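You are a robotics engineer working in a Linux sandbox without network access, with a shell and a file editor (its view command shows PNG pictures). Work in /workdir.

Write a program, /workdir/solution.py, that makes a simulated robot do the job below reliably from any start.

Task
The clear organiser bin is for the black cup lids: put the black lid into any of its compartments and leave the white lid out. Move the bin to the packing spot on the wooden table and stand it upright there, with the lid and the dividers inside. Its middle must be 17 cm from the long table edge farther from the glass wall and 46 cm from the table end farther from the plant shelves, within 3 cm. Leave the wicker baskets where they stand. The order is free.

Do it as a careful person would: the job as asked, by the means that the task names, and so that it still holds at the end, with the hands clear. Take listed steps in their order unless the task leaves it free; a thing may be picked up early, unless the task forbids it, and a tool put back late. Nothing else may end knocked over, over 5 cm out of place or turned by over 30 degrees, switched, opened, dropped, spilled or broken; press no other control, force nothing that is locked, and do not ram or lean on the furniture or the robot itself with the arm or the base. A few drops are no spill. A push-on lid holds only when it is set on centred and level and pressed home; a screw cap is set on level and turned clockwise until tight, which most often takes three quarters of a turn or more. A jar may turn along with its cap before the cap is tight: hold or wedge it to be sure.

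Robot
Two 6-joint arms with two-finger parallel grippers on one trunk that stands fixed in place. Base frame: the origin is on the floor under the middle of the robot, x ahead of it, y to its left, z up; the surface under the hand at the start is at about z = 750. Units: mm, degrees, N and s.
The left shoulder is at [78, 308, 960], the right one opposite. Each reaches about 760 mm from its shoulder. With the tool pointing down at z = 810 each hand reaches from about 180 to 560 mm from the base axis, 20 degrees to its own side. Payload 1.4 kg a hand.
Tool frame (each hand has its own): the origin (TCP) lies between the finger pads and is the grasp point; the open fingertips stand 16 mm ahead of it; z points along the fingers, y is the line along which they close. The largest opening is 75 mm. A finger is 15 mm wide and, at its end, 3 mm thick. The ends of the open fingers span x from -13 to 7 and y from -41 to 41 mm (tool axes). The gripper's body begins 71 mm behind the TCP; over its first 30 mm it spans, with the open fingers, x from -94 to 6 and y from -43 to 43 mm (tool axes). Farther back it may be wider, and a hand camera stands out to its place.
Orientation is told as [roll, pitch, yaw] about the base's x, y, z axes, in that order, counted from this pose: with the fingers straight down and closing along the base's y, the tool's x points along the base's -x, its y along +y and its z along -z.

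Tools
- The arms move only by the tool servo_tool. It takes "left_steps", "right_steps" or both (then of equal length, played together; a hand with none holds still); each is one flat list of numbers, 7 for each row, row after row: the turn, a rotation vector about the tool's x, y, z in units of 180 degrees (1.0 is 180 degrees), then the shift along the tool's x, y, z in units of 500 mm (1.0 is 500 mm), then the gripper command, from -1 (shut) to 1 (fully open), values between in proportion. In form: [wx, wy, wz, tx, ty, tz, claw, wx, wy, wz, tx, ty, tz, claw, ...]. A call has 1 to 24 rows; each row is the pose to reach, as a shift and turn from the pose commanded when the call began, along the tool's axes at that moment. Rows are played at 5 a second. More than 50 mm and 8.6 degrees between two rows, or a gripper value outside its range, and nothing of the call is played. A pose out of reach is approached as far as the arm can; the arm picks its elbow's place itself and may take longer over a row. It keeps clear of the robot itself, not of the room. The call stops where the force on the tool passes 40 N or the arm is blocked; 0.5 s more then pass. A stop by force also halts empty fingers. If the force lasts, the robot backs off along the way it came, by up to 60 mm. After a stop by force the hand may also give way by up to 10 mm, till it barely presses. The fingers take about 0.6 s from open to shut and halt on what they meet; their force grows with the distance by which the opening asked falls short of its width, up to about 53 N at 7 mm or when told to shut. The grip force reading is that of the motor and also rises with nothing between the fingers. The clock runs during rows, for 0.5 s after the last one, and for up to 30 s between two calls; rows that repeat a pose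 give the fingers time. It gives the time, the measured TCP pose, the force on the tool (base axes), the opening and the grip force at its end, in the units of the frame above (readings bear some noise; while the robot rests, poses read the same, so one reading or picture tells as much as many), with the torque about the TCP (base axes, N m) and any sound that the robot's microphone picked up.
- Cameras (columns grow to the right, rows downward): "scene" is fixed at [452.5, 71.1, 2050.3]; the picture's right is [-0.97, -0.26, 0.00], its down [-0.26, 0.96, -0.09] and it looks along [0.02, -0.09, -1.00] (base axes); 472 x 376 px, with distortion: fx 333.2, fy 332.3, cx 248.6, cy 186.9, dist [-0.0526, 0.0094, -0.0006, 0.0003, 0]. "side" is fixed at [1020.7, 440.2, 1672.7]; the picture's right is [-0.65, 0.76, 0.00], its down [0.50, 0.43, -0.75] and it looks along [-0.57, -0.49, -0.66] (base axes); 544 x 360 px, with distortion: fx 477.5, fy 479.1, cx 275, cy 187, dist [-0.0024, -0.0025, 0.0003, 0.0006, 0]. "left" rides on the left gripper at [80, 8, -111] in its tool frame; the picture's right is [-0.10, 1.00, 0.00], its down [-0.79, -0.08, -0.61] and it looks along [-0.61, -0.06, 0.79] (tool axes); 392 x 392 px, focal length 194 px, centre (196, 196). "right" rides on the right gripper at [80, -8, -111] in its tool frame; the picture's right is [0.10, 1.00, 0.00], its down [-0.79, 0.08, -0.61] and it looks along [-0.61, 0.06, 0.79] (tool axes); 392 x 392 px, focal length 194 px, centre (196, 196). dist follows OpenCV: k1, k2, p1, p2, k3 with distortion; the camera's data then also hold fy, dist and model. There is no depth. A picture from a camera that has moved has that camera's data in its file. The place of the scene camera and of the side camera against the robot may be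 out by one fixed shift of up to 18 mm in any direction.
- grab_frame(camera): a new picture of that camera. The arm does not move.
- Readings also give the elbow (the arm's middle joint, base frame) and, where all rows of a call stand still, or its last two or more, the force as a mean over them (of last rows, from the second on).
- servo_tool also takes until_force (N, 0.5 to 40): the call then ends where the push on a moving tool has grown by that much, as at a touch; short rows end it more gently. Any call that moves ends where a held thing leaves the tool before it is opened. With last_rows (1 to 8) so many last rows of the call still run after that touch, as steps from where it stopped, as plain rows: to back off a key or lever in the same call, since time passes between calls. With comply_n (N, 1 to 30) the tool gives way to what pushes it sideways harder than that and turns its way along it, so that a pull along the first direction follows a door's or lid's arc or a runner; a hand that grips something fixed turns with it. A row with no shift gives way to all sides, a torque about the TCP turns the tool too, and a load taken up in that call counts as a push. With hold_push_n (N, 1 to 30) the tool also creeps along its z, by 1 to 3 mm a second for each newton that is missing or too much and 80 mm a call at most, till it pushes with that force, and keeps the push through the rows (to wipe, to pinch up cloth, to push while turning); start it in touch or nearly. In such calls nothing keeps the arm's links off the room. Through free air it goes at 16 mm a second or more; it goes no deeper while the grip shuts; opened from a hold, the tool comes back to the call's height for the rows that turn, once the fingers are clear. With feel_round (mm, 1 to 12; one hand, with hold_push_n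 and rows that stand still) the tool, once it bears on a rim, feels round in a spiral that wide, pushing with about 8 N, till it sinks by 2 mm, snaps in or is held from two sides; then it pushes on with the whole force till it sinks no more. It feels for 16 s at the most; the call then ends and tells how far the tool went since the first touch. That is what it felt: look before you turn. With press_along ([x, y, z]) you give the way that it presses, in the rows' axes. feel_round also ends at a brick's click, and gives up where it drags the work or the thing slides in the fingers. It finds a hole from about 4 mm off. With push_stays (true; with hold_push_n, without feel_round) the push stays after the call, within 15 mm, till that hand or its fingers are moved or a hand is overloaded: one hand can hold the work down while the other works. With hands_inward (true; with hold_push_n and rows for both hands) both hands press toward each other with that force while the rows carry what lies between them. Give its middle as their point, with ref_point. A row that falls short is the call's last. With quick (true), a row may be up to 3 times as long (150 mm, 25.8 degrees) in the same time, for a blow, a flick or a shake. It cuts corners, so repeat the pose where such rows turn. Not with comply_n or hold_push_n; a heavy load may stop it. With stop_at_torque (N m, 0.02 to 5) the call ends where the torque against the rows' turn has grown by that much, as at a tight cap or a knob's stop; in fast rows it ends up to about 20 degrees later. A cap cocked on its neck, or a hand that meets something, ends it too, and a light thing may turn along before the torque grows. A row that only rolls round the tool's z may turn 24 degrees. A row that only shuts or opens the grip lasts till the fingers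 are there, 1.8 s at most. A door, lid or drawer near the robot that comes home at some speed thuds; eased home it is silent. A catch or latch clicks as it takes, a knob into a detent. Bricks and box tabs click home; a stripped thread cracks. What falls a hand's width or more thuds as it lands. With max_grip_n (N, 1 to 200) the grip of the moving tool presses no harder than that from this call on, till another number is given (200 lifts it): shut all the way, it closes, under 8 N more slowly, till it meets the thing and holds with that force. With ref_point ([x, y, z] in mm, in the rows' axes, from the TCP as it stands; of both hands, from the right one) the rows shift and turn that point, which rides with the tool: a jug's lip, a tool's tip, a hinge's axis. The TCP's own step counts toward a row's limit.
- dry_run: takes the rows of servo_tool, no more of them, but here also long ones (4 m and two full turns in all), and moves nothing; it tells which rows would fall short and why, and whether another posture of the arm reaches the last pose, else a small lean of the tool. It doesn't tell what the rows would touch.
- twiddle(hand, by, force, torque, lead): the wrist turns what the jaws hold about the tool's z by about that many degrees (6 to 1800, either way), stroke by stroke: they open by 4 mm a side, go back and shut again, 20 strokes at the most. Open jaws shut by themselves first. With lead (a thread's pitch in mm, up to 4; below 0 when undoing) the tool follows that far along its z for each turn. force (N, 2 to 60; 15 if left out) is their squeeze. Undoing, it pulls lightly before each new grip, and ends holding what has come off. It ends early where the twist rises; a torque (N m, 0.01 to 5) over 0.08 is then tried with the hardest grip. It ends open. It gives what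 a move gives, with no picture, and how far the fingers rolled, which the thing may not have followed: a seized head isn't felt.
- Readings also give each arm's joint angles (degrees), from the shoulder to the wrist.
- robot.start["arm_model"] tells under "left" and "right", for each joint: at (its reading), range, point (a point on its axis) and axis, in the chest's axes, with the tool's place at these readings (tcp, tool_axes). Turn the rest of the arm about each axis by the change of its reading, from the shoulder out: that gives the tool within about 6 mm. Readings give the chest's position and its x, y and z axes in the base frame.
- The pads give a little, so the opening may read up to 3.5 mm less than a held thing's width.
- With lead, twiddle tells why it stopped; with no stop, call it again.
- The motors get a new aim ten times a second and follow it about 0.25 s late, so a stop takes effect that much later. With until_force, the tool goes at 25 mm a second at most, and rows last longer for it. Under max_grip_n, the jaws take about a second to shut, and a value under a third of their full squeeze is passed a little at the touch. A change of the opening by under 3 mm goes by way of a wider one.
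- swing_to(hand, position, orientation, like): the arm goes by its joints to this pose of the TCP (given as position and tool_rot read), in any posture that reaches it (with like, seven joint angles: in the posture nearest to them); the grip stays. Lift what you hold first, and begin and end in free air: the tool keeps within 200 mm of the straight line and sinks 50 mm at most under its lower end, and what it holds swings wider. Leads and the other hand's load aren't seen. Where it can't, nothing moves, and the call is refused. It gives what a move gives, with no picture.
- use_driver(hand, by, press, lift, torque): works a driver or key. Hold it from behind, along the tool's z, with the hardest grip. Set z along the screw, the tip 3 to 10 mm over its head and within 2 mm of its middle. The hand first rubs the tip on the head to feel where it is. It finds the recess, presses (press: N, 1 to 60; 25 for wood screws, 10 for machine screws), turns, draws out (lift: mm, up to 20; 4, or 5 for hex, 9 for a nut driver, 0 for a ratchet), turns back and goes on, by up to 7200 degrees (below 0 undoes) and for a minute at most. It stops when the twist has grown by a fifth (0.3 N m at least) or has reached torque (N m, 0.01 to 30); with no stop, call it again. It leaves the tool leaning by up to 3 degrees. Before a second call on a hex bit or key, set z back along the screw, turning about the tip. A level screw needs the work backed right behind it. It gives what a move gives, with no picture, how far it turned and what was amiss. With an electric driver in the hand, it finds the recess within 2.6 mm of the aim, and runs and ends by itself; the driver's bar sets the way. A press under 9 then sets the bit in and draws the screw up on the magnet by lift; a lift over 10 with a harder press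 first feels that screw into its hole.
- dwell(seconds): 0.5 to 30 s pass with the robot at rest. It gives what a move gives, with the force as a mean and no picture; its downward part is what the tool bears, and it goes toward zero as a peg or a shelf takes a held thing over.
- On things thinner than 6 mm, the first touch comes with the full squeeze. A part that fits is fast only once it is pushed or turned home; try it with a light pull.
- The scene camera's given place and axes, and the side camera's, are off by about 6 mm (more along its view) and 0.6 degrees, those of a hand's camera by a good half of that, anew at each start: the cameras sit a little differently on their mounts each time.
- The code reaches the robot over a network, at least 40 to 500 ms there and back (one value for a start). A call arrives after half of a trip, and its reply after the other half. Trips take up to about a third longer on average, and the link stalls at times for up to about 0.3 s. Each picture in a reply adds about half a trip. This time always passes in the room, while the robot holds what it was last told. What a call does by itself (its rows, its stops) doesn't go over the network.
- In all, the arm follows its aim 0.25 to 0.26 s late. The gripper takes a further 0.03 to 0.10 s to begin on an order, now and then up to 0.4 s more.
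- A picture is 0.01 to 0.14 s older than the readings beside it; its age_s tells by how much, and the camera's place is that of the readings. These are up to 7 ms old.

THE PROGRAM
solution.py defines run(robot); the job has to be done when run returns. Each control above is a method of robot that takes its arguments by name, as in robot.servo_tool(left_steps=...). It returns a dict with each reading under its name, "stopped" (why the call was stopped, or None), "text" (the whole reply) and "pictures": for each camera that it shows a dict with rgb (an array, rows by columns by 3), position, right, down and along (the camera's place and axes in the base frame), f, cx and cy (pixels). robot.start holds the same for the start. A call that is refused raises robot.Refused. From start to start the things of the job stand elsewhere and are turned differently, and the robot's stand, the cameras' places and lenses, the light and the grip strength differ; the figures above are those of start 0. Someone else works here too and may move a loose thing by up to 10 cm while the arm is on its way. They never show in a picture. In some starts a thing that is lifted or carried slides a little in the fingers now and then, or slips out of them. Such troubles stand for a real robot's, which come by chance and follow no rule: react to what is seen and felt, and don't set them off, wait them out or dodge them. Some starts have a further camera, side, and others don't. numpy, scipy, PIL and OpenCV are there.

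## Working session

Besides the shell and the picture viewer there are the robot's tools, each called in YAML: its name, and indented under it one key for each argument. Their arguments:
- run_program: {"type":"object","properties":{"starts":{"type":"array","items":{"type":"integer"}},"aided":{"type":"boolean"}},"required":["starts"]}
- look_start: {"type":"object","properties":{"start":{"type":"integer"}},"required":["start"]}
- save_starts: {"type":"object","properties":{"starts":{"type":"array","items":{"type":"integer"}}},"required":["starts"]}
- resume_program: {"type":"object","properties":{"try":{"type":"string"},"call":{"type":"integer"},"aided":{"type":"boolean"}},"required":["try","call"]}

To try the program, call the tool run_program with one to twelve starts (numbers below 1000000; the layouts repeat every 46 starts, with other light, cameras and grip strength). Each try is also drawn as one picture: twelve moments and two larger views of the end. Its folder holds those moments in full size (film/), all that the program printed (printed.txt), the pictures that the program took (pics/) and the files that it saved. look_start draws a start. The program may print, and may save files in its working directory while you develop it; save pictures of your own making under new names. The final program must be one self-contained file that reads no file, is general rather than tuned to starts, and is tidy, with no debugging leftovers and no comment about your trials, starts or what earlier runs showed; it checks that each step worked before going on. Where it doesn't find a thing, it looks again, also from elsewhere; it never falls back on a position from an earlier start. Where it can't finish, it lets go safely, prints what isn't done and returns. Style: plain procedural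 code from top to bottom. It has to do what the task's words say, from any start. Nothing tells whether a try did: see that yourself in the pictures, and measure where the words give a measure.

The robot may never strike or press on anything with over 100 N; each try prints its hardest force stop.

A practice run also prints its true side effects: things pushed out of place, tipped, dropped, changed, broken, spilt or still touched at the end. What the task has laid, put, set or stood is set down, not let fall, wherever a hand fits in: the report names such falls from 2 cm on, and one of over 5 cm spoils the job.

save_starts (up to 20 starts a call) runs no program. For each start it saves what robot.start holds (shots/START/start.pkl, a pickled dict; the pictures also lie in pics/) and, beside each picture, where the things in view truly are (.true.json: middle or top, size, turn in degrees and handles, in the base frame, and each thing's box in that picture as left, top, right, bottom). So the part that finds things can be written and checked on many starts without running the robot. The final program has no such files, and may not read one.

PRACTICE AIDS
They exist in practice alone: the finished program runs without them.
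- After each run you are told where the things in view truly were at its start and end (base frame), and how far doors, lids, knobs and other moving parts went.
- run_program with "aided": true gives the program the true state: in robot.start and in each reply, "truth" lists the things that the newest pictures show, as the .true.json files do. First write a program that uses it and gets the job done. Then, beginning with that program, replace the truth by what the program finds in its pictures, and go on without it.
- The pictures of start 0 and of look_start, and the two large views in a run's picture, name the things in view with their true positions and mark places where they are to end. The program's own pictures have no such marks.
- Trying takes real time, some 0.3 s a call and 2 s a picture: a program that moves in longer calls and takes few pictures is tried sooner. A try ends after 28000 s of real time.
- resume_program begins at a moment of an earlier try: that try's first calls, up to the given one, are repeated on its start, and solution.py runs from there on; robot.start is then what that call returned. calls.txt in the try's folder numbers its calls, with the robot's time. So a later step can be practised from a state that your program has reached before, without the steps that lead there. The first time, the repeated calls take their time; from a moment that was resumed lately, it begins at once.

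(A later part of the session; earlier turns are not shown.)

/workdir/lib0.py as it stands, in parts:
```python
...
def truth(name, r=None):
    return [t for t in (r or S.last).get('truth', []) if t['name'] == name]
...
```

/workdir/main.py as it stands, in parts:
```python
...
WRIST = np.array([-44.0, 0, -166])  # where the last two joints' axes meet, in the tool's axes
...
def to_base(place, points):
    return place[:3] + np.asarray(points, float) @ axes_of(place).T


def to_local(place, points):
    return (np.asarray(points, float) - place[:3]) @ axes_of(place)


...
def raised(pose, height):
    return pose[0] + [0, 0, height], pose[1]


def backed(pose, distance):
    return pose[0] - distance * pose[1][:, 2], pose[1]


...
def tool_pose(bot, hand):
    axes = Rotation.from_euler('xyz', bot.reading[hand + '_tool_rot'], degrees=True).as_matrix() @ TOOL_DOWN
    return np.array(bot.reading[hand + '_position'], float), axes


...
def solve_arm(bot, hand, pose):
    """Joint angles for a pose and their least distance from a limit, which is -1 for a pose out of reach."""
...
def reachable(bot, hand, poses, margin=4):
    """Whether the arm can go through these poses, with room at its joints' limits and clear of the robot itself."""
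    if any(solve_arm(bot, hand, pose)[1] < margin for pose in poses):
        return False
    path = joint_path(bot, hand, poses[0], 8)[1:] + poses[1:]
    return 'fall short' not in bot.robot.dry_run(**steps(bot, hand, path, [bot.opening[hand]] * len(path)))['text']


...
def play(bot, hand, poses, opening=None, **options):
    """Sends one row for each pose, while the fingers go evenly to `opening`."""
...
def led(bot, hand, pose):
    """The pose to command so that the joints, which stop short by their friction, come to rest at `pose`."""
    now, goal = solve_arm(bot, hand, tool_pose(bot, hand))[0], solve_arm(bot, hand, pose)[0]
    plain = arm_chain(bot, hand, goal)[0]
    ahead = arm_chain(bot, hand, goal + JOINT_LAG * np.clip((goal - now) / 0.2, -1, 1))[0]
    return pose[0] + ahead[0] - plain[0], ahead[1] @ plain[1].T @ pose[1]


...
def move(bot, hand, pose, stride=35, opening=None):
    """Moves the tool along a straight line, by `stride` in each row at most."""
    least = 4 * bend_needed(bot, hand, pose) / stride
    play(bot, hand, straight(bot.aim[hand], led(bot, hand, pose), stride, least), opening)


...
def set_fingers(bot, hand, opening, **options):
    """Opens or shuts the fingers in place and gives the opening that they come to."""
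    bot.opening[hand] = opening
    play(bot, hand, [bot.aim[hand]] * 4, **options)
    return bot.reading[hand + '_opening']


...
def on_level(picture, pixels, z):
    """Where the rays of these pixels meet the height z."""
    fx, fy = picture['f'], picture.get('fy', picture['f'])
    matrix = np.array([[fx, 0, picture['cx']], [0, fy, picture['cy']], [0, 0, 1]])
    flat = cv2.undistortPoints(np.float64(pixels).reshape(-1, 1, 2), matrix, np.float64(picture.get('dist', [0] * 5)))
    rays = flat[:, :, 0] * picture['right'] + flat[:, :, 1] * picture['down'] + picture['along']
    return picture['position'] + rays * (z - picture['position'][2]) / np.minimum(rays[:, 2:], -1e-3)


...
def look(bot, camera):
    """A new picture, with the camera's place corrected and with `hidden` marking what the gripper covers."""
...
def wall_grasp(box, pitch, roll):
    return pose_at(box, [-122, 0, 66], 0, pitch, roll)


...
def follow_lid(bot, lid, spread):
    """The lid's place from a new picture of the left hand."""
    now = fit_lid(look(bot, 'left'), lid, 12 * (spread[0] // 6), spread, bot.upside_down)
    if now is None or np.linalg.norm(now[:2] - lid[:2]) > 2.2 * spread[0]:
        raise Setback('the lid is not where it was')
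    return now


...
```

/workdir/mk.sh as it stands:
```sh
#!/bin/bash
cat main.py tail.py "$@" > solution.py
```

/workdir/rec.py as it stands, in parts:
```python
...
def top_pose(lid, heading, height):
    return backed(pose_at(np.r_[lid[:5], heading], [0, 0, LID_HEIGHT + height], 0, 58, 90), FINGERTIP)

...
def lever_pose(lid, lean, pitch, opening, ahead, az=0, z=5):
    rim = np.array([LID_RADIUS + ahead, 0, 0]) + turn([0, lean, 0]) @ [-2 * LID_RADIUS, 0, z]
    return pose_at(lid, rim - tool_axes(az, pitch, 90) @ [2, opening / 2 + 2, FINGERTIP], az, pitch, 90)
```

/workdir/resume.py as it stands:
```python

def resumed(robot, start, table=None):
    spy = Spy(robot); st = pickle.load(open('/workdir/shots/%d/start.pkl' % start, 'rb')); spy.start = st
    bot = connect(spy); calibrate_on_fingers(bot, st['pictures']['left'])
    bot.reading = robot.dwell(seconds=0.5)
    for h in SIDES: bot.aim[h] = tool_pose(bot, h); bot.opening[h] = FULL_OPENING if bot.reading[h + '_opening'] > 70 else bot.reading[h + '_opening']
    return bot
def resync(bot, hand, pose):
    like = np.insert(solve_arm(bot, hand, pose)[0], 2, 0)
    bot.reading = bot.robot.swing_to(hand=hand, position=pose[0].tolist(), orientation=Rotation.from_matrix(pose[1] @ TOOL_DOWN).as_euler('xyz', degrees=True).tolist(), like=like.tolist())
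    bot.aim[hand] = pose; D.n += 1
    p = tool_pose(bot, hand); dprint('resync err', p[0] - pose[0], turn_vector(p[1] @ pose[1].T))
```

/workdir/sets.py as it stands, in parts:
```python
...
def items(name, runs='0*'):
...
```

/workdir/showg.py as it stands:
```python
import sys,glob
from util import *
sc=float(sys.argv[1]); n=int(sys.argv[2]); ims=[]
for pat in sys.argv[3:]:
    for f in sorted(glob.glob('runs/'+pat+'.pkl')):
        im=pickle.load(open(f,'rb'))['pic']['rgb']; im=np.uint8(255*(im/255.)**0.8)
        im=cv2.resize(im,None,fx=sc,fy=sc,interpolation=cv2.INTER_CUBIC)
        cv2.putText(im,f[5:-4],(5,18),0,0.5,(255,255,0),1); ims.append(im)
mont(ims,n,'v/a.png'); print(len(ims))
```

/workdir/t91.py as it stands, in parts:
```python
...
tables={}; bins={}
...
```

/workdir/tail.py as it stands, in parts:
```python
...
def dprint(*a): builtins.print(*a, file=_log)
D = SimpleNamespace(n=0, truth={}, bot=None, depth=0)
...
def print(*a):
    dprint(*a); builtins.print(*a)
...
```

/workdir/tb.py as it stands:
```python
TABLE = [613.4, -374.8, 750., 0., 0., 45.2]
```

```bash
cd /workdir; cat runs/056_start400/log.txt | grep -v "shift\|err\|right" | cut -c1-200 | sed 's/  */ /g'; tail -12 runs/056_start400/calls.txt
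```

```text
 TRUE clear organiser bin [425.0, 66.0, 838.0] yaw -46.0 tilt 0 [750.0, 926.0]
 TRUE black [56.0, 467.0, 759.0] yaw -45.0 tilt 0 [750.0, 769.0]
 TRUE large basket lid [248.0, 601.0, 849.0] yaw -45.0 tilt 0 [845.0, 853.0]
 TRUE large lidded basket [248.0, 601.0, 797.0] yaw -45.0 tilt 0 [750.0, 845.0]
 1 swing_to left [ 1.1 -2.1 -0.2]
300 True
 TRUE black [331.0, 323.0, 759.0] yaw 163.0 tilt 0 [750.0, 769.0]
 6 fit_bin [409.1 66.9 746.7 0. 0. 44.5]
 6 clear_of_robot [576.7 14. 750. 0. 0. 25.2]
 6 choose_wall_grasp (85, 90)
 9 fit_bin [413.6 69.6 758. 0.8 2.3 45.1]
 9 clear_of_robot [576.7 14. 750. 0. 0. 25.2]
 9 choose_wall_grasp (85, 90)
 11 fit_bin [418.5 68.1 759.1 0.6 2.6 44.5]
 11 clear_of_robot [576.7 14. 750. 0. 0. 25.2]
 14 fit_bin [409.4 67.4 746.6 0. 0. 44.5]
 TRUE clear organiser bin [581.0, 20.0, 838.0] yaw -61.0 tilt 0 [750.0, 926.0]
 17 fit_bin [565.5 21.5 746.7 0.1 0. 28.9]
 TRUE clear organiser bin [593.0, 12.0, 838.0] yaw -62.0 tilt 0 [750.0, 926.0]
 20 fit_bin [577.4 14.1 746.8 0.1 0. 28.5]
 28 fit_bin [577.4 14. 746.7 0.1 0. 28.5]
 28 find_lid [314. 322.8 750. 0. 0. 45.2]
 29 dry first_reachable left hand would fall short: row 7 (row 7: the arm would meet the robot's body; short by 19.0 mm and 12.0 degrees; no clear posture reaches the last po
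 31 215s swing left 24 p [227.4, 326.8, 964.6] F [2.0, 0.3, 1.2] open 74.9 0.1 q [ 18 -27 132 65 113 -16] 
 32 217s swing left 5 p [209.6, 272.1, 950.8] F [-1.3, -1.8, 2.1] open 74.9 0.0 q [ 47 -34 140 64 118 -20] 
 33 find_lid [339.4 337. 750. 0. 0. 45.2]
 33 fit_lid [340.9 335.6 748.7 1. 1. 45.2]
 34 221s swing left 9 p [335.5, 335.2, 853.9] F [2.2, -0.5, 1.4] open 10.3 0.1 q [ 4 -14 157 7 93 -87] 
 35 fit_lid [330. 329.6 743.8 2. 1.2 45.2]
 36 225s move left 5 p [322.4, 325.8, 789.0] F [0.2, 2.6, 4.7] open 0.0 31.7 q [ 7 3 166 -19 95 -85] 
 37 fit_lid [330. 327.3 746.4 2.1 1.4 45.2]
 38 227s move left 4 p [332.1, 326.7, 781.1] F [-2.3, 0.6, 5.3] open 0.0 31.7 q [ 7 10 166 -29 96 -85] 
 39 230s move left 10 p [324.3, 206.6, 783.3] F [-1.7, 4.2, 5.1] open 0.0 32.5 q [ 40 15 154 -15 114 -55] 
 40 232s move left 3 p [313.9, 203.9, 803.6] F [0.4, -0.2, -3.0] open 0.0 31.6 q [ 41 7 152 -3 111 -54] 
 TRUE black [331.0, 206.0, 759.0] yaw 164.0 tilt 0 [750.0, 769.0]
 41 fit_lid [332.6 210.7 750.1 1.9 1.4 45.2]
 42 235s move left 2 p [324.9, 210.4, 795.8] F [-2.6, 1.3, 1.7] open 0.0 31.8 q [ 38 10 152 -7 110 -57] 
 43 fit_lid [332.7 211.5 749.2 1.8 1.4 45.2]
 44 238s move left 3 p [333.8, 207.8, 783.6] F [-1.3, -2.8, 5.6] open 0.0 31.7 q [ 37 15 153 -15 110 -58] 
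 45 240s move left 6 p [315.9, 144.6, 785.0] F [1.0, 1.7, 3.5] open 0.0 31.5 q [ 52 20 143 -4 118 -43] 
 46 241s move left 3 p [307.5, 141.6, 806.2] F [0.7, -1.1, -3.8] open 0.0 31.3 q [ 52 14 142 6 115 -42] 
 TRUE black [320.0, 144.0, 759.0] yaw 164.0 tilt 0 [750.0, 769.0]
 47 fit_lid [323.2 147.5 751. 1.7 1. 45.2]
 48 245s move left 2 p [314.7, 148.1, 796.1] F [-0.9, -0.3, 1.9] open 0.0 32.0 q [ 50 16 143 2 114 -45] 
 49 fit_lid [323.6 148.5 750.6 1.7 1. 45.2]
 50 248s move left 3 p [320.8, 145.6, 784.8] F [-2.8, -0.1, 9.0] open 0.0 31.6 q [ 50 20 143 -4 116 -45] 
 51 251s move left 10 p [374.7, 42.3, 786.5] F [-2.6, 4.9, 2.8] open 0.0 31.3 q [ 54 37 111 13 118 -41] 
 52 252s move left 3 p [371.6, 43.0, 806.0] F [1.0, 0.4, -4.1] open 0.0 31.6 q [ 54 34 110 19 116 -40] 
 TRUE black [382.0, 45.0, 759.0] yaw 165.0 tilt 0 [750.0, 769.0]
 53 fit_lid [384.5 46.8 752.4 1.6 0.9 45.2]
 54 256s move left 2 p [376.8, 44.1, 801.1] F [-2.1, 2.2, 2.5] open 0.0 32.3 q [ 53 34 111 16 115 -42] 
 55 fit_lid [384.9 47.5 751.5 1.7 0.9 45.2]
 56 258s move left 3 p [380.3, 43.4, 786.3] F [-1.2, -0.1, 3.7] open 0.0 31.8 q [ 53 36 112 12 116 -42] 
 57 261s move left 9 p [315.6, 133.9, 785.4] F [1.8, -3.2, -0.3] open 0.0 31.1 q [ 52 20 143 -5 116 -43] 
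 58 262s move left 3 p [306.9, 141.7, 809.5] F [0.1, 0.9, -2.8] open 0.0 31.4 q [ 52 14 142 6 116 -42] 
 TRUE black [323.0, 132.0, 759.0] yaw 166.0 tilt 0 [750.0, 769.0]
 59 fit_lid [326.6 135.5 750.9 1.5 0.9 45.2]
 60 266s move left 2 p [318.4, 133.8, 796.5] F [-3.1, 3.3, 2.2] open 0.0 31.3 q [ 51 18 140 3 115 -44] 
 61 fit_lid [326.4 136. 750.4 1.5 0.7 45.2]
 62 268s move left 3 p [323.0, 132.4, 785.3] F [-1.0, -0.3, 5.0] open 0.0 32.1 q [ 51 21 141 -3 116 -44] 
 63 271s move left 10 p [379.0, 30.2, 786.7] F [-2.9, 6.1, 2.9] open 0.0 31.5 q [ 54 39 108 15 118 -40] 
 64 273s move left 3 p [375.5, 30.4, 805.4] F [0.4, -1.9, -3.4] open 0.0 31.8 q [ 54 36 107 20 116 -40] 
 TRUE black [386.0, 36.0, 759.0] yaw 167.0 tilt 0 [750.0, 769.0]
 65 fit_lid [387.4 37.9 752.7 1.5 0.5 45.2]
 66 276s move left 2 p [377.9, 36.7, 797.6] F [-1.3, 2.1, 0.5] open 0.0 31.4 q [ 53 36 109 17 116 -41] 
 67 fit_lid [388.2 39.1 752.1 1.5 0.5 45.2]
 68 279s move left 4 p [382.0, 36.3, 786.7] F [-0.5, -1.1, 4.2] open 0.0 31.2 q [ 53 37 110 13 116 -42] 
 69 282s move left 12 p [429.6, -65.3, 788.3] F [-4.3, 7.0, 2.4] open 0.0 32.2 q [ 56 59 68 34 118 -39] 
 70 284s move left 3 p [423.2, -63.6, 805.2] F [-0.9, 3.3, -1.3] open 0.0 32.0 q [ 56 57 68 39 117 -38] 
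 TRUE black [435.0, -53.0, 759.0] yaw 169.0 tilt 0 [750.0, 769.0]
 71 fit_lid [435.9 -52.6 754.4 1.4 0.6 45.2]
 72 287s move left 2 p [428.1, -52.7, 797.1] F [0.1, -1.0, -1.8] open 0.0 31.6 q [ 55 56 72 35 116 -39] 
 73 fit_lid [437.9 -50.8 754. 1.4 0.7 45.2]
 74 290s move left 4 p [429.4, -51.8, 788.1] F [-2.9, 4.0, 3.8] open 0.0 31.8 q [ 55 56 74 32 116 -40] 
 75 292s move left 2 p [429.4, -66.4, 789.0] F [3.6, -3.5, 1.4] open 0.0 31.6 q [ 56 58 68 35 117 -38] 
 76 293s move left 3 p [426.4, -63.4, 803.3] F [0.4, 2.3, -3.8] open 0.0 31.9 q [ 56 57 67 39 116 -39] 
 TRUE black [438.0, -64.0, 759.0] yaw 170.0 tilt 0 [750.0, 769.0]
 77 fit_lid [438.8 -63.9 754.6 1.3 0.8 45.2]
 78 297s move left 3 p [431.3, -64.9, 841.0] F [0.8, -0.5, -2.1] open 0.0 32.0 q [ 56 55 63 45 116 -39] 
144 276.5 s grab_frame
145 278.7 s servo_tool
146 282.1 s servo_tool
147 283.6 s servo_tool
148 284.1 s grab_frame
149 287.4 s servo_tool
150 287.8 s grab_frame
151 290.1 s servo_tool
152 291.7 s servo_tool
153 293.3 s servo_tool
154 293.7 s grab_frame
155 296.7 s servo_tool
```

```bash
cd /workdir; cat > y3.py <<'EOF'

def run(robot):
    bot = resumed(robot, 400); bot.opening['left'] = 0
    D.truth['white'] = dict(centre=[56, 467, 759])
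    table = np.array(TABLE); bot.table_yaw = table[5]
    lid = np.array([438.8, -63.9, 754.6, 1.3, 0.8, 28.5])
    resync(bot, 'left', top_pose(lid, 0.2, 60))
    p0, az = 48, -15
    move(bot, 'left', raised(lever_pose(lid, 0, p0, 0, -12, az), 35), 15)
    lid = follow_lid(bot, lid, (12, 12, 8, 2))
    move(bot, 'left', raised(lever_pose(lid, 0, p0, 0, -9, az), 8), 10)
    lid = follow_lid(bot, lid, (5, 5, 4, 1))
    dprint('MARK', D.n, repr(lid))
    push, more = 26, 10
    move(bot, 'left', lever_pose(lid, 0, p0, 0, -6, az, z=4), 5)
    look(bot, 'left')
    move(bot, 'left', lever_pose(lid, 0, p0, 0, push, az, z=5), 4)
    look(bot, 'left')
    for leans in ((4, 8, 12, 16, 20, 24), (28, 32, 36, 40, 44, 48)):
        play(bot, 'left', [led(bot, 'left', lever_pose(lid, a, p0, 0, push + more * a / 48, az)) for a in leans])
        look(bot, 'left')
    set_fingers(bot, 'left', 22)
    look(bot, 'left')
    for leans, pitches in (((55, 56, 57, 58), (45, 42, 39, 36)), ((60, 62, 64), (34, 32, 30))):
        play(bot, 'left', [led(bot, 'left', lever_pose(lid, a, p, 22, push + more, az)) for a, p in zip(leans, pitches)])
        look(bot, 'left')
    set_fingers(bot, 'left', 50)
    look(bot, 'left'); look(bot, 'scene')
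EOF
./mk.sh resume.py rec.py y3.py tb.py
```

```text
(no output)
```

resume_program:
  try: "056_start400"
  call: 155
  aided: true

```text
start 400: the program ran to its end; ended at 325 s after 23 calls; force stops 0; side effects: none; picture: runs/057_start400/film.png
truly, at the start (base frame, mm): cup lid middle [247.0, 488.0, 863.0], turned -45.0 degrees; clear organiser bin middle [541.0, 122.0, 838.0], turned -45.0 degrees; wooden table top [438.0, 438.0, 750.0], turned -45.0 degrees; large basket lid middle [247.0, 601.0, 849.0], turned -45.0 degrees; large lidded basket middle [247.0, 601.0, 797.0], turned -45.0 degrees; cup lid middle [56.0, 467.0, 759.0], turned -45.0 degrees; medium basket lid middle [163.0, 1039.0, 844.0], turned -45.0 degrees; small lidded basket middle [157.0, 1045.0, 888.0], turned -39.0 degrees; short divider middle [582.0, 78.0, 818.0], turned 45.0 degrees; medium lidded basket middle [163.0, 1039.0, 795.0], turned -45.0 degrees; long divider middle [537.0, 119.0, 818.0], turned -45.0 degrees
truly, at the end (base frame, mm): cup lid middle [450.0, -51.0, 759.0], turned 157.0 degrees; clear organiser bin middle [605.0, 17.0, 838.0], turned -61.0 degrees; wooden table top [438.0, 438.0, 750.0], turned -45.0 degrees; long divider middle [600.0, 14.0, 818.0], turned -61.0 degrees; short divider middle [574.0, 69.0, 818.0], turned 29.0 degrees; short divider middle [632.0, -37.0, 818.0], turned 29.0 degrees
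```

```bash
cd /workdir; R=$(ls runs | tail -1); cat runs/$R/log.txt | cut -c1-200 | sed 's/  */ /g'; python showg.py 1 4 "$R/g0*left"
```

```text
 TRUE clear organiser bin [592.0, 12.0, 838.0] yaw -62.0 tilt 0 [750.0, 926.0]
 shift [ 6.4 -0.7 -6. ] 0.95
 1 swing_to left [-0.2 0.5 -5.8]
resync err [-0.2 0.5 -5.8] [ 0.7 -0.1 0. ]
 3 299s move left 6 p [374.3, -97.8, 808.0] F [-3.0, 7.6, 0.7] open 0.2 31.7 q [ 65 66 52 53 130 -16] 
 err [-1.7 -0.7 2.7] [-0.2 0.2 -0.4]
 TRUE black [435.0, -59.0, 759.0] yaw 161.0 tilt 0 [750.0, 769.0]
 4 fit_lid [435.1 -59.2 757.7 0.4 0.1 28.5]
 5 302s move left 4 p [373.8, -91.7, 781.6] F [0.2, -2.6, 0.0] open 0.2 31.9 q [ 65 66 59 45 131 -16] 
 err [-1. -1. 0.5] [-0.1 0.3 0. ]
 6 fit_lid [435.3 -58.2 758.6 0.1 -0.2 28.5]
MARK 6 array([435.3, -58.2, 758.6, 0.1, -0.2, 28.5])
 7 305s move left 3 p [376.8, -88.3, 774.3] F [-2.3, 5.3, 1.5] open 0.2 31.9 q [ 64 66 61 43 131 -16] 
 err [-0.8 -0.2 1.4] [0.1 0.2 0. ]
 9 308s move left 8 p [397.6, -77.3, 771.1] F [-1.7, -4.7, -1.1] open 0.2 31.6 q [ 62 65 62 40 130 -21] 
 err [-8.1 -4.4 -2.9] [ 0.7 0.9 -1. ]
 TRUE black [449.0, -54.0, 760.0] yaw 162.0 tilt 0 [750.0, 769.0]
 TRUE clear organiser bin [599.0, 15.0, 838.0] yaw -61.0 tilt 0 [750.0, 926.0]
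 11 311s run left 6 p [410.8, -69.0, 805.3] F [-1.4, -5.2, -1.5] open 0.2 31.9 q [ 60 61 63 42 129 -23] 
 TRUE black [461.0, -48.0, 776.0] yaw 158.0 tilt 22 [743.0, 810.0]
 TRUE clear organiser bin [605.0, 17.0, 838.0] yaw -61.0 tilt 0 [750.0, 926.0]
 13 314s run left 6 p [443.6, -51.0, 836.6] F [1.5, -2.1, -2.7] open 0.2 31.7 q [ 56 58 61 44 129 -27] 
 TRUE black [450.0, -51.0, 759.0] yaw 157.0 tilt 0 [750.0, 769.0]
 15 316s set_fingers left 4 p [443.6, -51.1, 837.8] F [1.9, -3.7, -1.6] open 22.1 0.1 q [ 56 58 61 44 129 -27] 
 17 318s run left 4 p [446.6, -46.9, 834.6] F [2.2, -5.0, -1.0] open 22.1 0.0 q [ 58 56 72 28 140 -30] 
 19 321s run left 3 p [455.9, -42.1, 838.1] F [3.3, -7.2, -2.2] open 22.1 0.1 q [ 58 56 76 19 145 -34] 
 21 324s set_fingers left 4 p [455.5, -41.8, 836.3] F [1.4, -4.7, -1.7] open 49.9 0.1 q [ 58 56 77 18 145 -35] 
10
```

View /workdir/v/a.png

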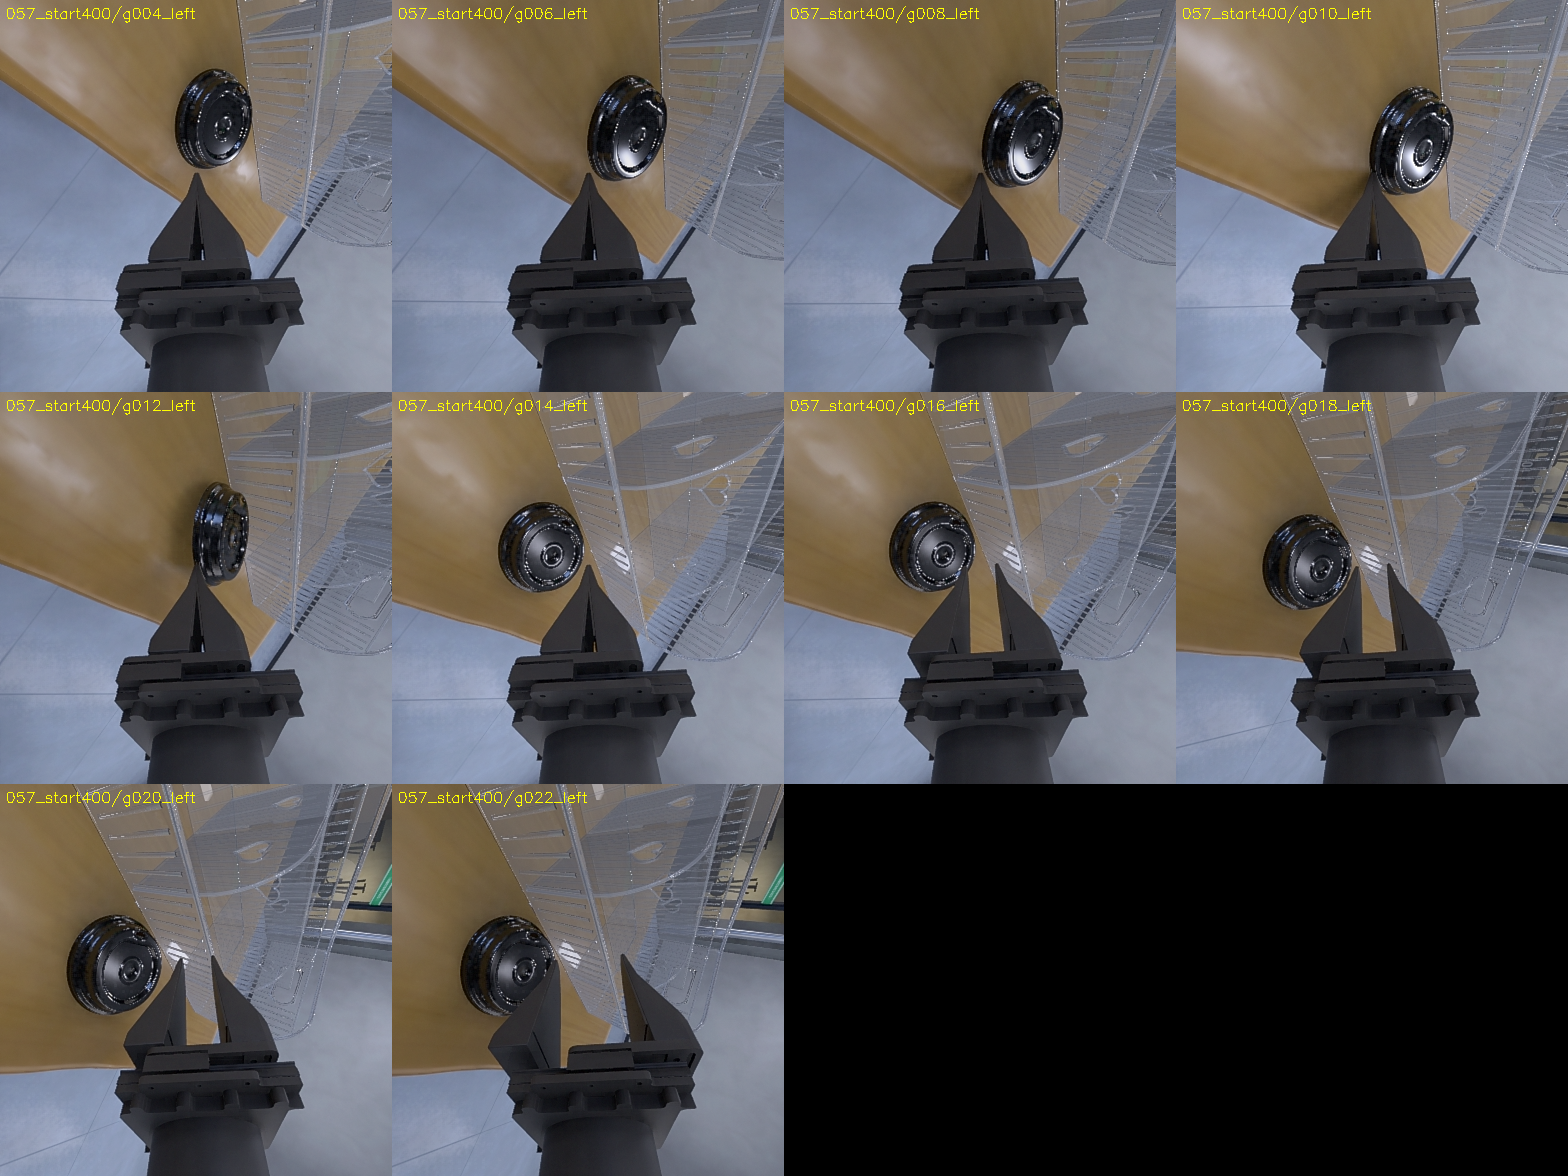

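```bash
cd /workdir; cat > t96.py <<'EOF'
exec(open('t93.py').read().split("T=[t for")[0])
T=[t for k,t in sorted(tables.items(),key=lambda kv:kv[0][::-1])]
T=[T[i] for i in (0,2,6,8,9,10,11,12,13)]
def job(a):
    x,y,yaw,side=a; ms=[];mr=[];pl=[]
    for table in T:
        box=np.r_[to_base(table,(x,y,0)),0,0,table[5]+yaw]
        lid=np.r_[to_base(box,(-163,side,0)),0,0,box[5]]
        P=[raised(lever_pose(lid,0,33,0,-30),40),lever_pose(lid,0,33,0,-30),lever_pose(lid,22,8,0,0),lever_pose(lid,22,8,0,40)]
        ms.append(round(min(solve_arm(bot,'left',p)[1] for p in P)))
        pl.append(round((P[2][0]+P[2][1]@WRIST)[0]))
        b=box.copy(); b[:3]=to_base(box,[20,0,0])
        mr.append(round(max(min(solve_arm(bot,'right',backed(wall_grasp(b,p,roll),d))[1] for d in (0,70)) for roll in (90,-90) for p in (78,62))))
    return a,ms,mr,pl
if __name__=='__main__':
    with Pool(2) as p:
        for a,ms,mr,pl in p.map(job,list(product((250,310,370),(300,360,420),(-30,-40,-50),(0,)))): print(a,'L',ms,'R',mr,pl)
EOF
time python t96.py
```

```text
(250, 300, -30, 0) L [20, -1, 27, 26, 9, 14, 6, 12, 10] R [41, 50, 43, 57, 52, 42, 51, 42, 39] [79, 179, 79, 179, 236, 272, 166, 236, 201]
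(250, 300, -40, 0) L [32, 33, 10, 14, 18, 14, 7, 5, -1] R [44, 59, 45, 49, 48, 25, 40, 22, 13] [111, 211, 111, 211, 217, 253, 147, 217, 182]
(250, 300, -50, 0) L [20, 26, -1, 6, 0, -1, -1, -1, -1] R [43, 50, 42, 38, 36, -1, 24, -1, -1] [153, 253, 153, 253, 210, 246, 140, 210, 175]
(250, 360, -30, 0) L [31, 35, 14, 13, 7, 12, 7, 9, 7] R [43, 54, 45, 51, 54, 41, 46, 37, 30] [79, 179, 79, 179, 193, 229, 123, 193, 158]
(250, 360, -40, 0) L [19, 22, -1, 2, 13, 3, 2, -1, -1] R [42, 53, 43, 41, 44, 20, 33, 10, -1] [111, 211, 111, 211, 175, 211, 105, 175, 140]
(250, 360, -50, 0) L [7, 14, -1, -1, -1, -1, -1, -1, -1] R [47, 43, 34, 30, 30, -1, -1, -1, -1] [153, 253, 153, 253, 167, 203, 97, 167, 132]
(250, 420, -30, 0) L [22, 22, 1, 1, 6, 9, 6, 7, 6] R [42, 55, 44, 44, 50, 36, 38, 27, 9] [79, 179, 79, 179, 151, 187, 81, 151, 116]
(250, 420, -40, 0) L [6, 10, -1, -1, 5, -1, 7, -1, -1] R [47, 46, 35, 32, 38, 3, 18, -1, -1] [111, 211, 111, 211, 132, 168, 62, 132, 97]
(250, 420, -50, 0) L [-1, 3, -1, -1, -1, -1, -1, -1, -1] R [39, 36, 27, 19, 19, -1, -1, -1, -1] [153, 253, 153, 253, 125, 161, 55, 125, 90]
(310, 300, -30, 0) L [11, -1, 25, 29, 15, 21, 11, 18, 8] R [45, 57, 48, 54, 37, 10, 32, 5, -1] [139, 239, 139, 239, 278, 314, 208, 278, 243]
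(310, 300, -40, 0) L [33, 22, 12, 18, 13, 7, -1, -1, -1] R [49, 54, 50, 44, 16, -1, -1, -1, -1] [171, 271, 171, 271, 259, 295, 189, 259, 224]
(310, 300, -50, 0) L [23, 29, 3, 13, -1, -1, -1, -1, -1] R [52, 44, 41, 32, -1, -1, -1, -1, -1] [213, 313, 213, 313, 252, 288, 182, 252, 217]
(310, 360, -30, 0) L [34, 32, 12, 16, 13, 16, 8, 6, -1] R [44, 58, 52, 48, 36, 4, 22, -1, -1] [139, 239, 139, 239, 236, 272, 166, 236, 201]
(310, 360, -40, 0) L [20, 26, -1, 7, 2, -1, -1, -1, -1] R [53, 49, 43, 36, 9, -1, -1, -1, -1] [171, 271, 171, 271, 217, 253, 147, 217, 182]
(310, 360, -50, 0) L [11, 20, -1, 3, -1, -1, -1, -1, -1] R [46, 37, 33, 22, -1, -1, -1, -1, -1] [213, 313, 213, 313, 210, 246, 140, 210, 175]
(310, 420, -30, 0) L [21, 25, -1, 5, 10, 4, 6, -1, -1] R [51, 52, 44, 40, 30, -1, -1, -1, -1] [139, 239, 139, 239, 193, 229, 123, 193, 158]
(310, 420, -40, 0) L [7, 14, -1, -1, -1, -1, -1, -1, -1] R [48, 42, 34, 26, -1, -1, -1, -1, -1] [171, 271, 171, 271, 175, 211, 105, 175, 140]
(310, 420, -50, 0) L [-1, 10, -1, -1, -1, -1, -1, -1, -1] R [38, 29, 23, -1, -1, -1, -1, -1, -1] [213, 313, 213, 313, 167, 203, 97, 167, 132]
(370, 300, -30, 0) L [-1, -1, 27, 33, 22, 22, 7, 11, 1] R [55, 56, 57, 49, 10, -1, -1, -1, -1] [199, 299, 199, 299, 320, 356, 250, 320, 285]
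(370, 300, -40, 0) L [31, -1, 15, 25, 7, 4, -1, -1, -1] R [57, 47, 48, 37, -1, -1, -1, -1, -1] [231, 331, 231, 331, 302, 338, 232, 302, 267]
(370, 300, -50, 0) L [28, 13, 8, 21, -1, -1, -1, -1, -1] R [48, 34, 37, 17, -1, -1, -1, -1, -1] [273, 373, 273, 373, 295, 331, 225, 295, 260]
(370, 360, -30, 0) L [35, 14, 14, 22, 15, 9, -1, -1, -1] R [59, 52, 50, 42, 4, -1, -1, -1, -1] [199, 299, 199, 299, 278, 314, 208, 278, 243]
(370, 360, -40, 0) L [23, 30, 3, 14, -1, -1, -1, -1, -1] R [52, 41, 40, 27, -1, -1, -1, -1, -1] [231, 331, 231, 331, 259, 295, 189, 259, 224]
(370, 360, -50, 0) L [16, 28, -1, 12, -1, -1, -1, -1, -1] R [42, 26, 28, -1, -1, -1, -1, -1, -1] [273, 373, 273, 373, 252, 288, 182, 252, 217]
(370, 420, -30, 0) L [22, 30, 2, 11, 3, -1, -1, -1, -1] R [55, 47, 43, 32, -1, -1, -1, -1, -1] [199, 299, 199, 299, 236, 272, 166, 236, 201]
(370, 420, -40, 0) L [11, 21, -1, 5, -1, -1, -1, -1, -1] R [45, 34, 31, -1, -1, -1, -1, -1, -1] [231, 331, 231, 331, 217, 253, 147, 217, 182]
(370, 420, -50, 0) L [5, 18, -1, 4, -1, -1, -1, -1, -1] R [34, 4, 16, -1, -1, -1, -1, -1, -1] [273, 373, 273, 373, 210, 246, 140, 210, 175]
real	0m58.881s
user	1m48.581s
sys	0m0.265s
```

```bash
cd /workdir; cat > y3.py <<'EOF'

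def run(robot):
    bot = resumed(robot, 400); bot.opening['left'] = 0
    D.truth['white'] = dict(centre=[56, 467, 759])
    table = np.array(TABLE); bot.table_yaw = table[5]
    lid = np.array([435.1, -59.2, 757.7, 0.4, 0.1, 28.5])
    resync(bot, 'left', top_pose(lid, 0.2, 60))
    p0, p1, top = 34, 8, 20
    for az in (-15, -20, -25, -30, -35, -40):
        P = [raised(lever_pose(lid, 0, p0, 0, -12, az), 35), lever_pose(lid, 0, p0, 0, -12, az), lever_pose(lid, top, p1, 0, 20, az), lever_pose(lid, top, p1, 0, 50, az)]
        dprint(az, [solve_arm(bot, 'left', p) for p in P])
        if reachable(bot, 'left', P, 8): break
    else: return
    move(bot, 'left', raised(lever_pose(lid, 0, p0, 0, -12, az), 35), 15)
    lid = follow_lid(bot, lid, (12, 12, 8, 2))
    move(bot, 'left', raised(lever_pose(lid, 0, p0, 0, -9, az), 8), 10)
    lid = follow_lid(bot, lid, (5, 5, 4, 1))
    dprint('MARK', D.n, repr(lid))
    push, more = 24, 6
    move(bot, 'left', lever_pose(lid, 0, p0, 0, -6, az, z=5), 5)
    look(bot, 'left')
    move(bot, 'left', lever_pose(lid, 0, p0, 0, push, az, z=6), 6)
    look(bot, 'left')
    play(bot, 'left', [led(bot, 'left', lever_pose(lid, top * s, p0 + s * (p1 - p0), 0, push + more * s, az)) for s in np.arange(1, 7) / 6])
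    look(bot, 'left')
    for w, a in ((16, 2), (32, 6), (48, 14), (60, 26)):
        play(bot, 'left', [led(bot, 'left', lever_pose(lid, top, p1, 0, push + more + a, az))] * 2, w)
        look(bot, 'left')
    set_fingers(bot, 'left', 0, max_grip_n=30)
    look(bot, 'left')
    move(bot, 'left', raised(backed(tool_pose(bot, 'left'), 20), 60), 12)
    look(bot, 'left'); look(bot, 'scene')
EOF
./mk.sh resume.py rec.py y3.py tb.py
```

```text
(no output)
```

resume_program:
  try: "056_start400"
  call: 155
  aided: true

```text
start 400: the program ran to its end; ended at 327 s after 26 calls; force stops 0; side effects: none; picture: runs/058_start400/film.png
truly, at the start (base frame, mm): cup lid middle [247.0, 488.0, 863.0], turned -45.0 degrees; clear organiser bin middle [541.0, 122.0, 838.0], turned -45.0 degrees; wooden table top [438.0, 438.0, 750.0], turned -45.0 degrees; large basket lid middle [247.0, 601.0, 849.0], turned -45.0 degrees; large lidded basket middle [247.0, 601.0, 797.0], turned -45.0 degrees; cup lid middle [56.0, 467.0, 759.0], turned -45.0 degrees; medium basket lid middle [163.0, 1039.0, 844.0], turned -45.0 degrees; small lidded basket middle [157.0, 1045.0, 888.0], turned -39.0 degrees; short divider middle [582.0, 78.0, 818.0], turned 45.0 degrees; medium lidded basket middle [163.0, 1039.0, 795.0], turned -45.0 degrees; long divider middle [537.0, 119.0, 818.0], turned -45.0 degrees
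truly, at the end (base frame, mm): cup lid middle [461.0, -50.0, 759.0], turned 162.0 degrees; clear organiser bin middle [610.0, 20.0, 838.0], turned -61.0 degrees; wooden table top [438.0, 438.0, 750.0], turned -45.0 degrees; long divider middle [606.0, 17.0, 818.0], turned -61.0 degrees; short divider middle [579.0, 71.0, 818.0], turned 29.0 degrees; short divider middle [637.0, -34.0, 818.0], turned 29.0 degrees
```

```bash
cd /workdir; R=$(ls runs | tail -1); cat runs/$R/log.txt | cut -c1-250 | sed -e 's/  */ /g' -e 's/np.float64//g' -e 's/\([0-9]\.[0-9]\)[0-9]*/\1/g'; python showg.py 1 4 "$R/g0*left"
```

```text
 TRUE clear organiser bin [592.0, 12.0, 838.0] yaw -62.0 tilt 0 [750.0, 926.0]
 shift [ 6.4 -0.7 -6. ] 0.9
 1 swing_to left [-0.4 0.6 -4.9]
resync err [-0.4 0.6 -4.9] [0.9 0.1 0. ]
-15 [(array([ 68.3, 64.7, 63. , 40.7, 145.2, -14.5]), (32.8)), (array([ 68.3, 69.1, 62.7, 36.6, 145.2, -14.5]), (32.8)), (array([ 67. , 69.8, 81.2, -20.4, 167.7, -50.4]), (10.3
 4 300s move left 6 p [369.0, -95.1, 806.7] F [-2.4, 10.1, 1.9] open 0.2 31.7 q [ 68 64 63 40 145 -14] 
 err [-1. -2.5 1.8] [-0.8 0. -0.2]
 TRUE black [435.0, -59.0, 759.0] yaw 161.0 tilt 0 [750.0, 769.0]
 5 fit_lid [435.9 -60.2 757.6 0.2 -0.7 28.5]
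 6 303s move left 4 p [371.3, -91.8, 775.3] F [-2.0, 6.1, 1.5] open 0.2 31.9 q [ 68 68 64 36 146 -15] 
 err [-2. 0.3 -1.7] [ 0.3 0.4 -0.1]
 7 fit_lid [436.7 -59.1 758.4 0.1 -1.2 28.5]
MARK 7 array([436.7, -59.1, 758.4, 0.1, -1.2, 28.5])
 8 305s move left 2 p [376.2, -91.1, 770.4] F [-0.6, 0.0, 1.4] open 0.2 31.9 q [ 68 68 65 33 146 -16] 
 err [-0.4 -1.6 0.9] [-0.2 0.2 -0.1]
 10 307s move left 5 p [397.4, -80.0, 768.9] F [-1.1, -6.9, -2.1] open 0.2 31.6 q [ 65 67 68 26 145 -22] 
 err [-5.5 -4.8 -2.1] [ 0.3 0.2 -0.8]
 TRUE black [451.0, -52.0, 760.0] yaw 159.0 tilt 0 [750.0, 769.0]
 TRUE clear organiser bin [601.0, 16.0, 838.0] yaw -61.0 tilt 0 [750.0, 926.0]
 12 310s run left 6 p [410.3, -73.6, 793.8] F [-1.4, -1.2, 0.9] open 0.2 31.9 q [ 66 71 83 -30 167 -57] 
 TRUE black [459.0, -52.0, 759.0] yaw 163.0 tilt 0 [750.0, 769.0]
 TRUE clear organiser bin [608.0, 19.0, 838.0] yaw -61.0 tilt 0 [750.0, 926.0]
 14 312s run left 2 p [415.2, -68.7, 795.0] F [0.4, -0.8, -0.3] open 15.7 0.1 q [ 66 71 83 -31 167 -58] 
 16 314s run left 2 p [418.7, -67.3, 796.4] F [-1.4, 0.8, 0.4] open 32.2 0.0 q [ 65 71 83 -33 167 -59] 
 18 316s run left 2 p [422.9, -66.8, 801.4] F [-2.3, -3.2, 1.6] open 47.7 0.1 q [ 65 70 83 -36 167 -62] 
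 20 318s run left 2 p [430.2, -64.7, 806.8] F [-0.5, -6.2, 2.0] open 59.5 0.0 q [ 64 70 84 -41 166 -65] 
 TRUE black [461.0, -51.0, 759.0] yaw 162.0 tilt 0 [750.0, 769.0]
 TRUE clear organiser bin [610.0, 20.0, 838.0] yaw -61.0 tilt 0 [750.0, 926.0]
 22 322s set_fingers left 4 p [435.6, -55.8, 797.0] F [-0.9, 1.5, 1.7] open 0.0 42.1 q [ 63 71 85 -39 165 -64] 
 24 325s move left 7 p [416.5, -59.6, 854.5] F [3.7, -4.8, -3.7] open 0.0 42.3 q [ 65 60 90 -29 167 -60] 
 err [ 0.2 0.8 -4.8] [ 0.3 0.2 -0. ]
11
```

View /workdir/v/a.png

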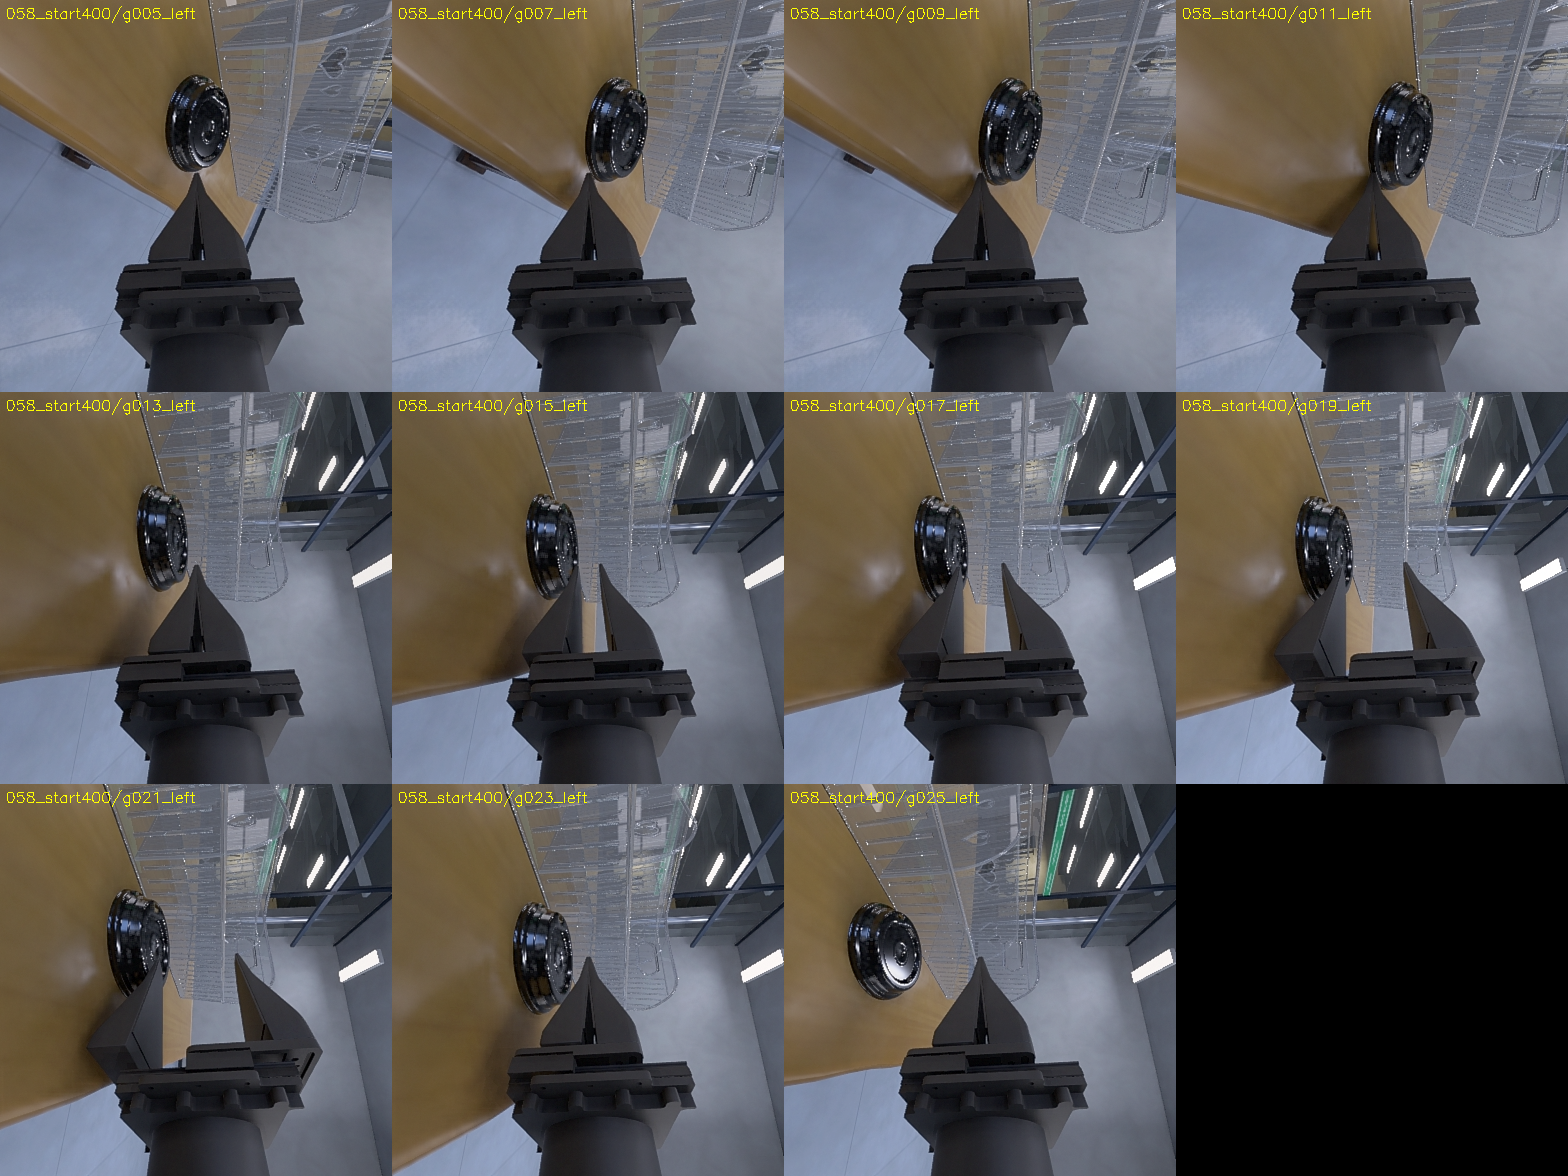

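```bash
cd /workdir; cat > y3.py <<'EOF'

def run(robot):
    bot = resumed(robot, 400); bot.opening['left'] = 0
    D.truth['white'] = dict(centre=[56, 467, 759])
    table = np.array(TABLE); bot.table_yaw = table[5]
    lid = np.array([435.1, -59.2, 757.7, 0.4, 0.1, 28.5])
    resync(bot, 'left', top_pose(lid, 0.2, 60))
    az = -25
    for plan in ([(8, 40), (16, 40), (22, 40), (26, 40), (30, 40), (34, 40), (38, 40), (42, 40), (46, 40)],
                 [(8, 40), (16, 38), (18, 32), (20, 26), (20, 20), (20, 14), (20, 8), (24, 8), (28, 8), (32, 8)]):
        move(bot, 'left', raised(lever_pose(lid, 0, 40, 0, -12, az), 35), 15)
        lid = follow_lid(bot, lid, (20, 20, 8, 2))
        move(bot, 'left', raised(lever_pose(lid, 0, 40, 0, -9, az), 8), 10)
        lid = follow_lid(bot, lid, (5, 5, 4, 1))
        push = 22
        move(bot, 'left', lever_pose(lid, 0, 40, 0, -6, az, z=5), 5)
        move(bot, 'left', lever_pose(lid, 0, 40, 0, push, az, z=5), 6)
        look(bot, 'left')
        for a, p in plan:
            move(bot, 'left', lever_pose(lid, a, p, 0, push + a / 6, az), 6)
            look(bot, 'left')
            pos, ax = tool_pose(bot, 'left'); dprint('   tip', a, p, to_local(lid, pos + ax @ [2, 2, 16]))
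            if a > 12 and D.truth['black']['tilt'] < 2: break
        lid[:3] = to_base(lid, [14, 0, 0])
EOF
./mk.sh resume.py rec.py y3.py tb.py
```

```text
(no output)
```

resume_program:
  try: "056_start400"
  call: 155
  aided: true

```text
start 400: the program ran to its end; ended at 333 s after 30 calls; force stops 0; side effects: none; picture: runs/059_start400/film.png
truly, at the start (base frame, mm): cup lid middle [247.0, 488.0, 863.0], turned -45.0 degrees; clear organiser bin middle [541.0, 122.0, 838.0], turned -45.0 degrees; wooden table top [438.0, 438.0, 750.0], turned -45.0 degrees; large basket lid middle [247.0, 601.0, 849.0], turned -45.0 degrees; large lidded basket middle [247.0, 601.0, 797.0], turned -45.0 degrees; cup lid middle [56.0, 467.0, 759.0], turned -45.0 degrees; medium basket lid middle [163.0, 1039.0, 844.0], turned -45.0 degrees; small lidded basket middle [157.0, 1045.0, 888.0], turned -39.0 degrees; short divider middle [582.0, 78.0, 818.0], turned 45.0 degrees; medium lidded basket middle [163.0, 1039.0, 795.0], turned -45.0 degrees; long divider middle [537.0, 119.0, 818.0], turned -45.0 degrees
truly, at the end (base frame, mm): cup lid middle [467.0, -51.0, 759.0], turned 160.0 degrees; clear organiser bin middle [614.0, 21.0, 838.0], turned -61.0 degrees; wooden table top [438.0, 438.0, 750.0], turned -45.0 degrees; long divider middle [609.0, 19.0, 818.0], turned -61.0 degrees; short divider middle [583.0, 73.0, 818.0], turned 29.0 degrees; short divider middle [642.0, -32.0, 818.0], turned 29.0 degrees
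```

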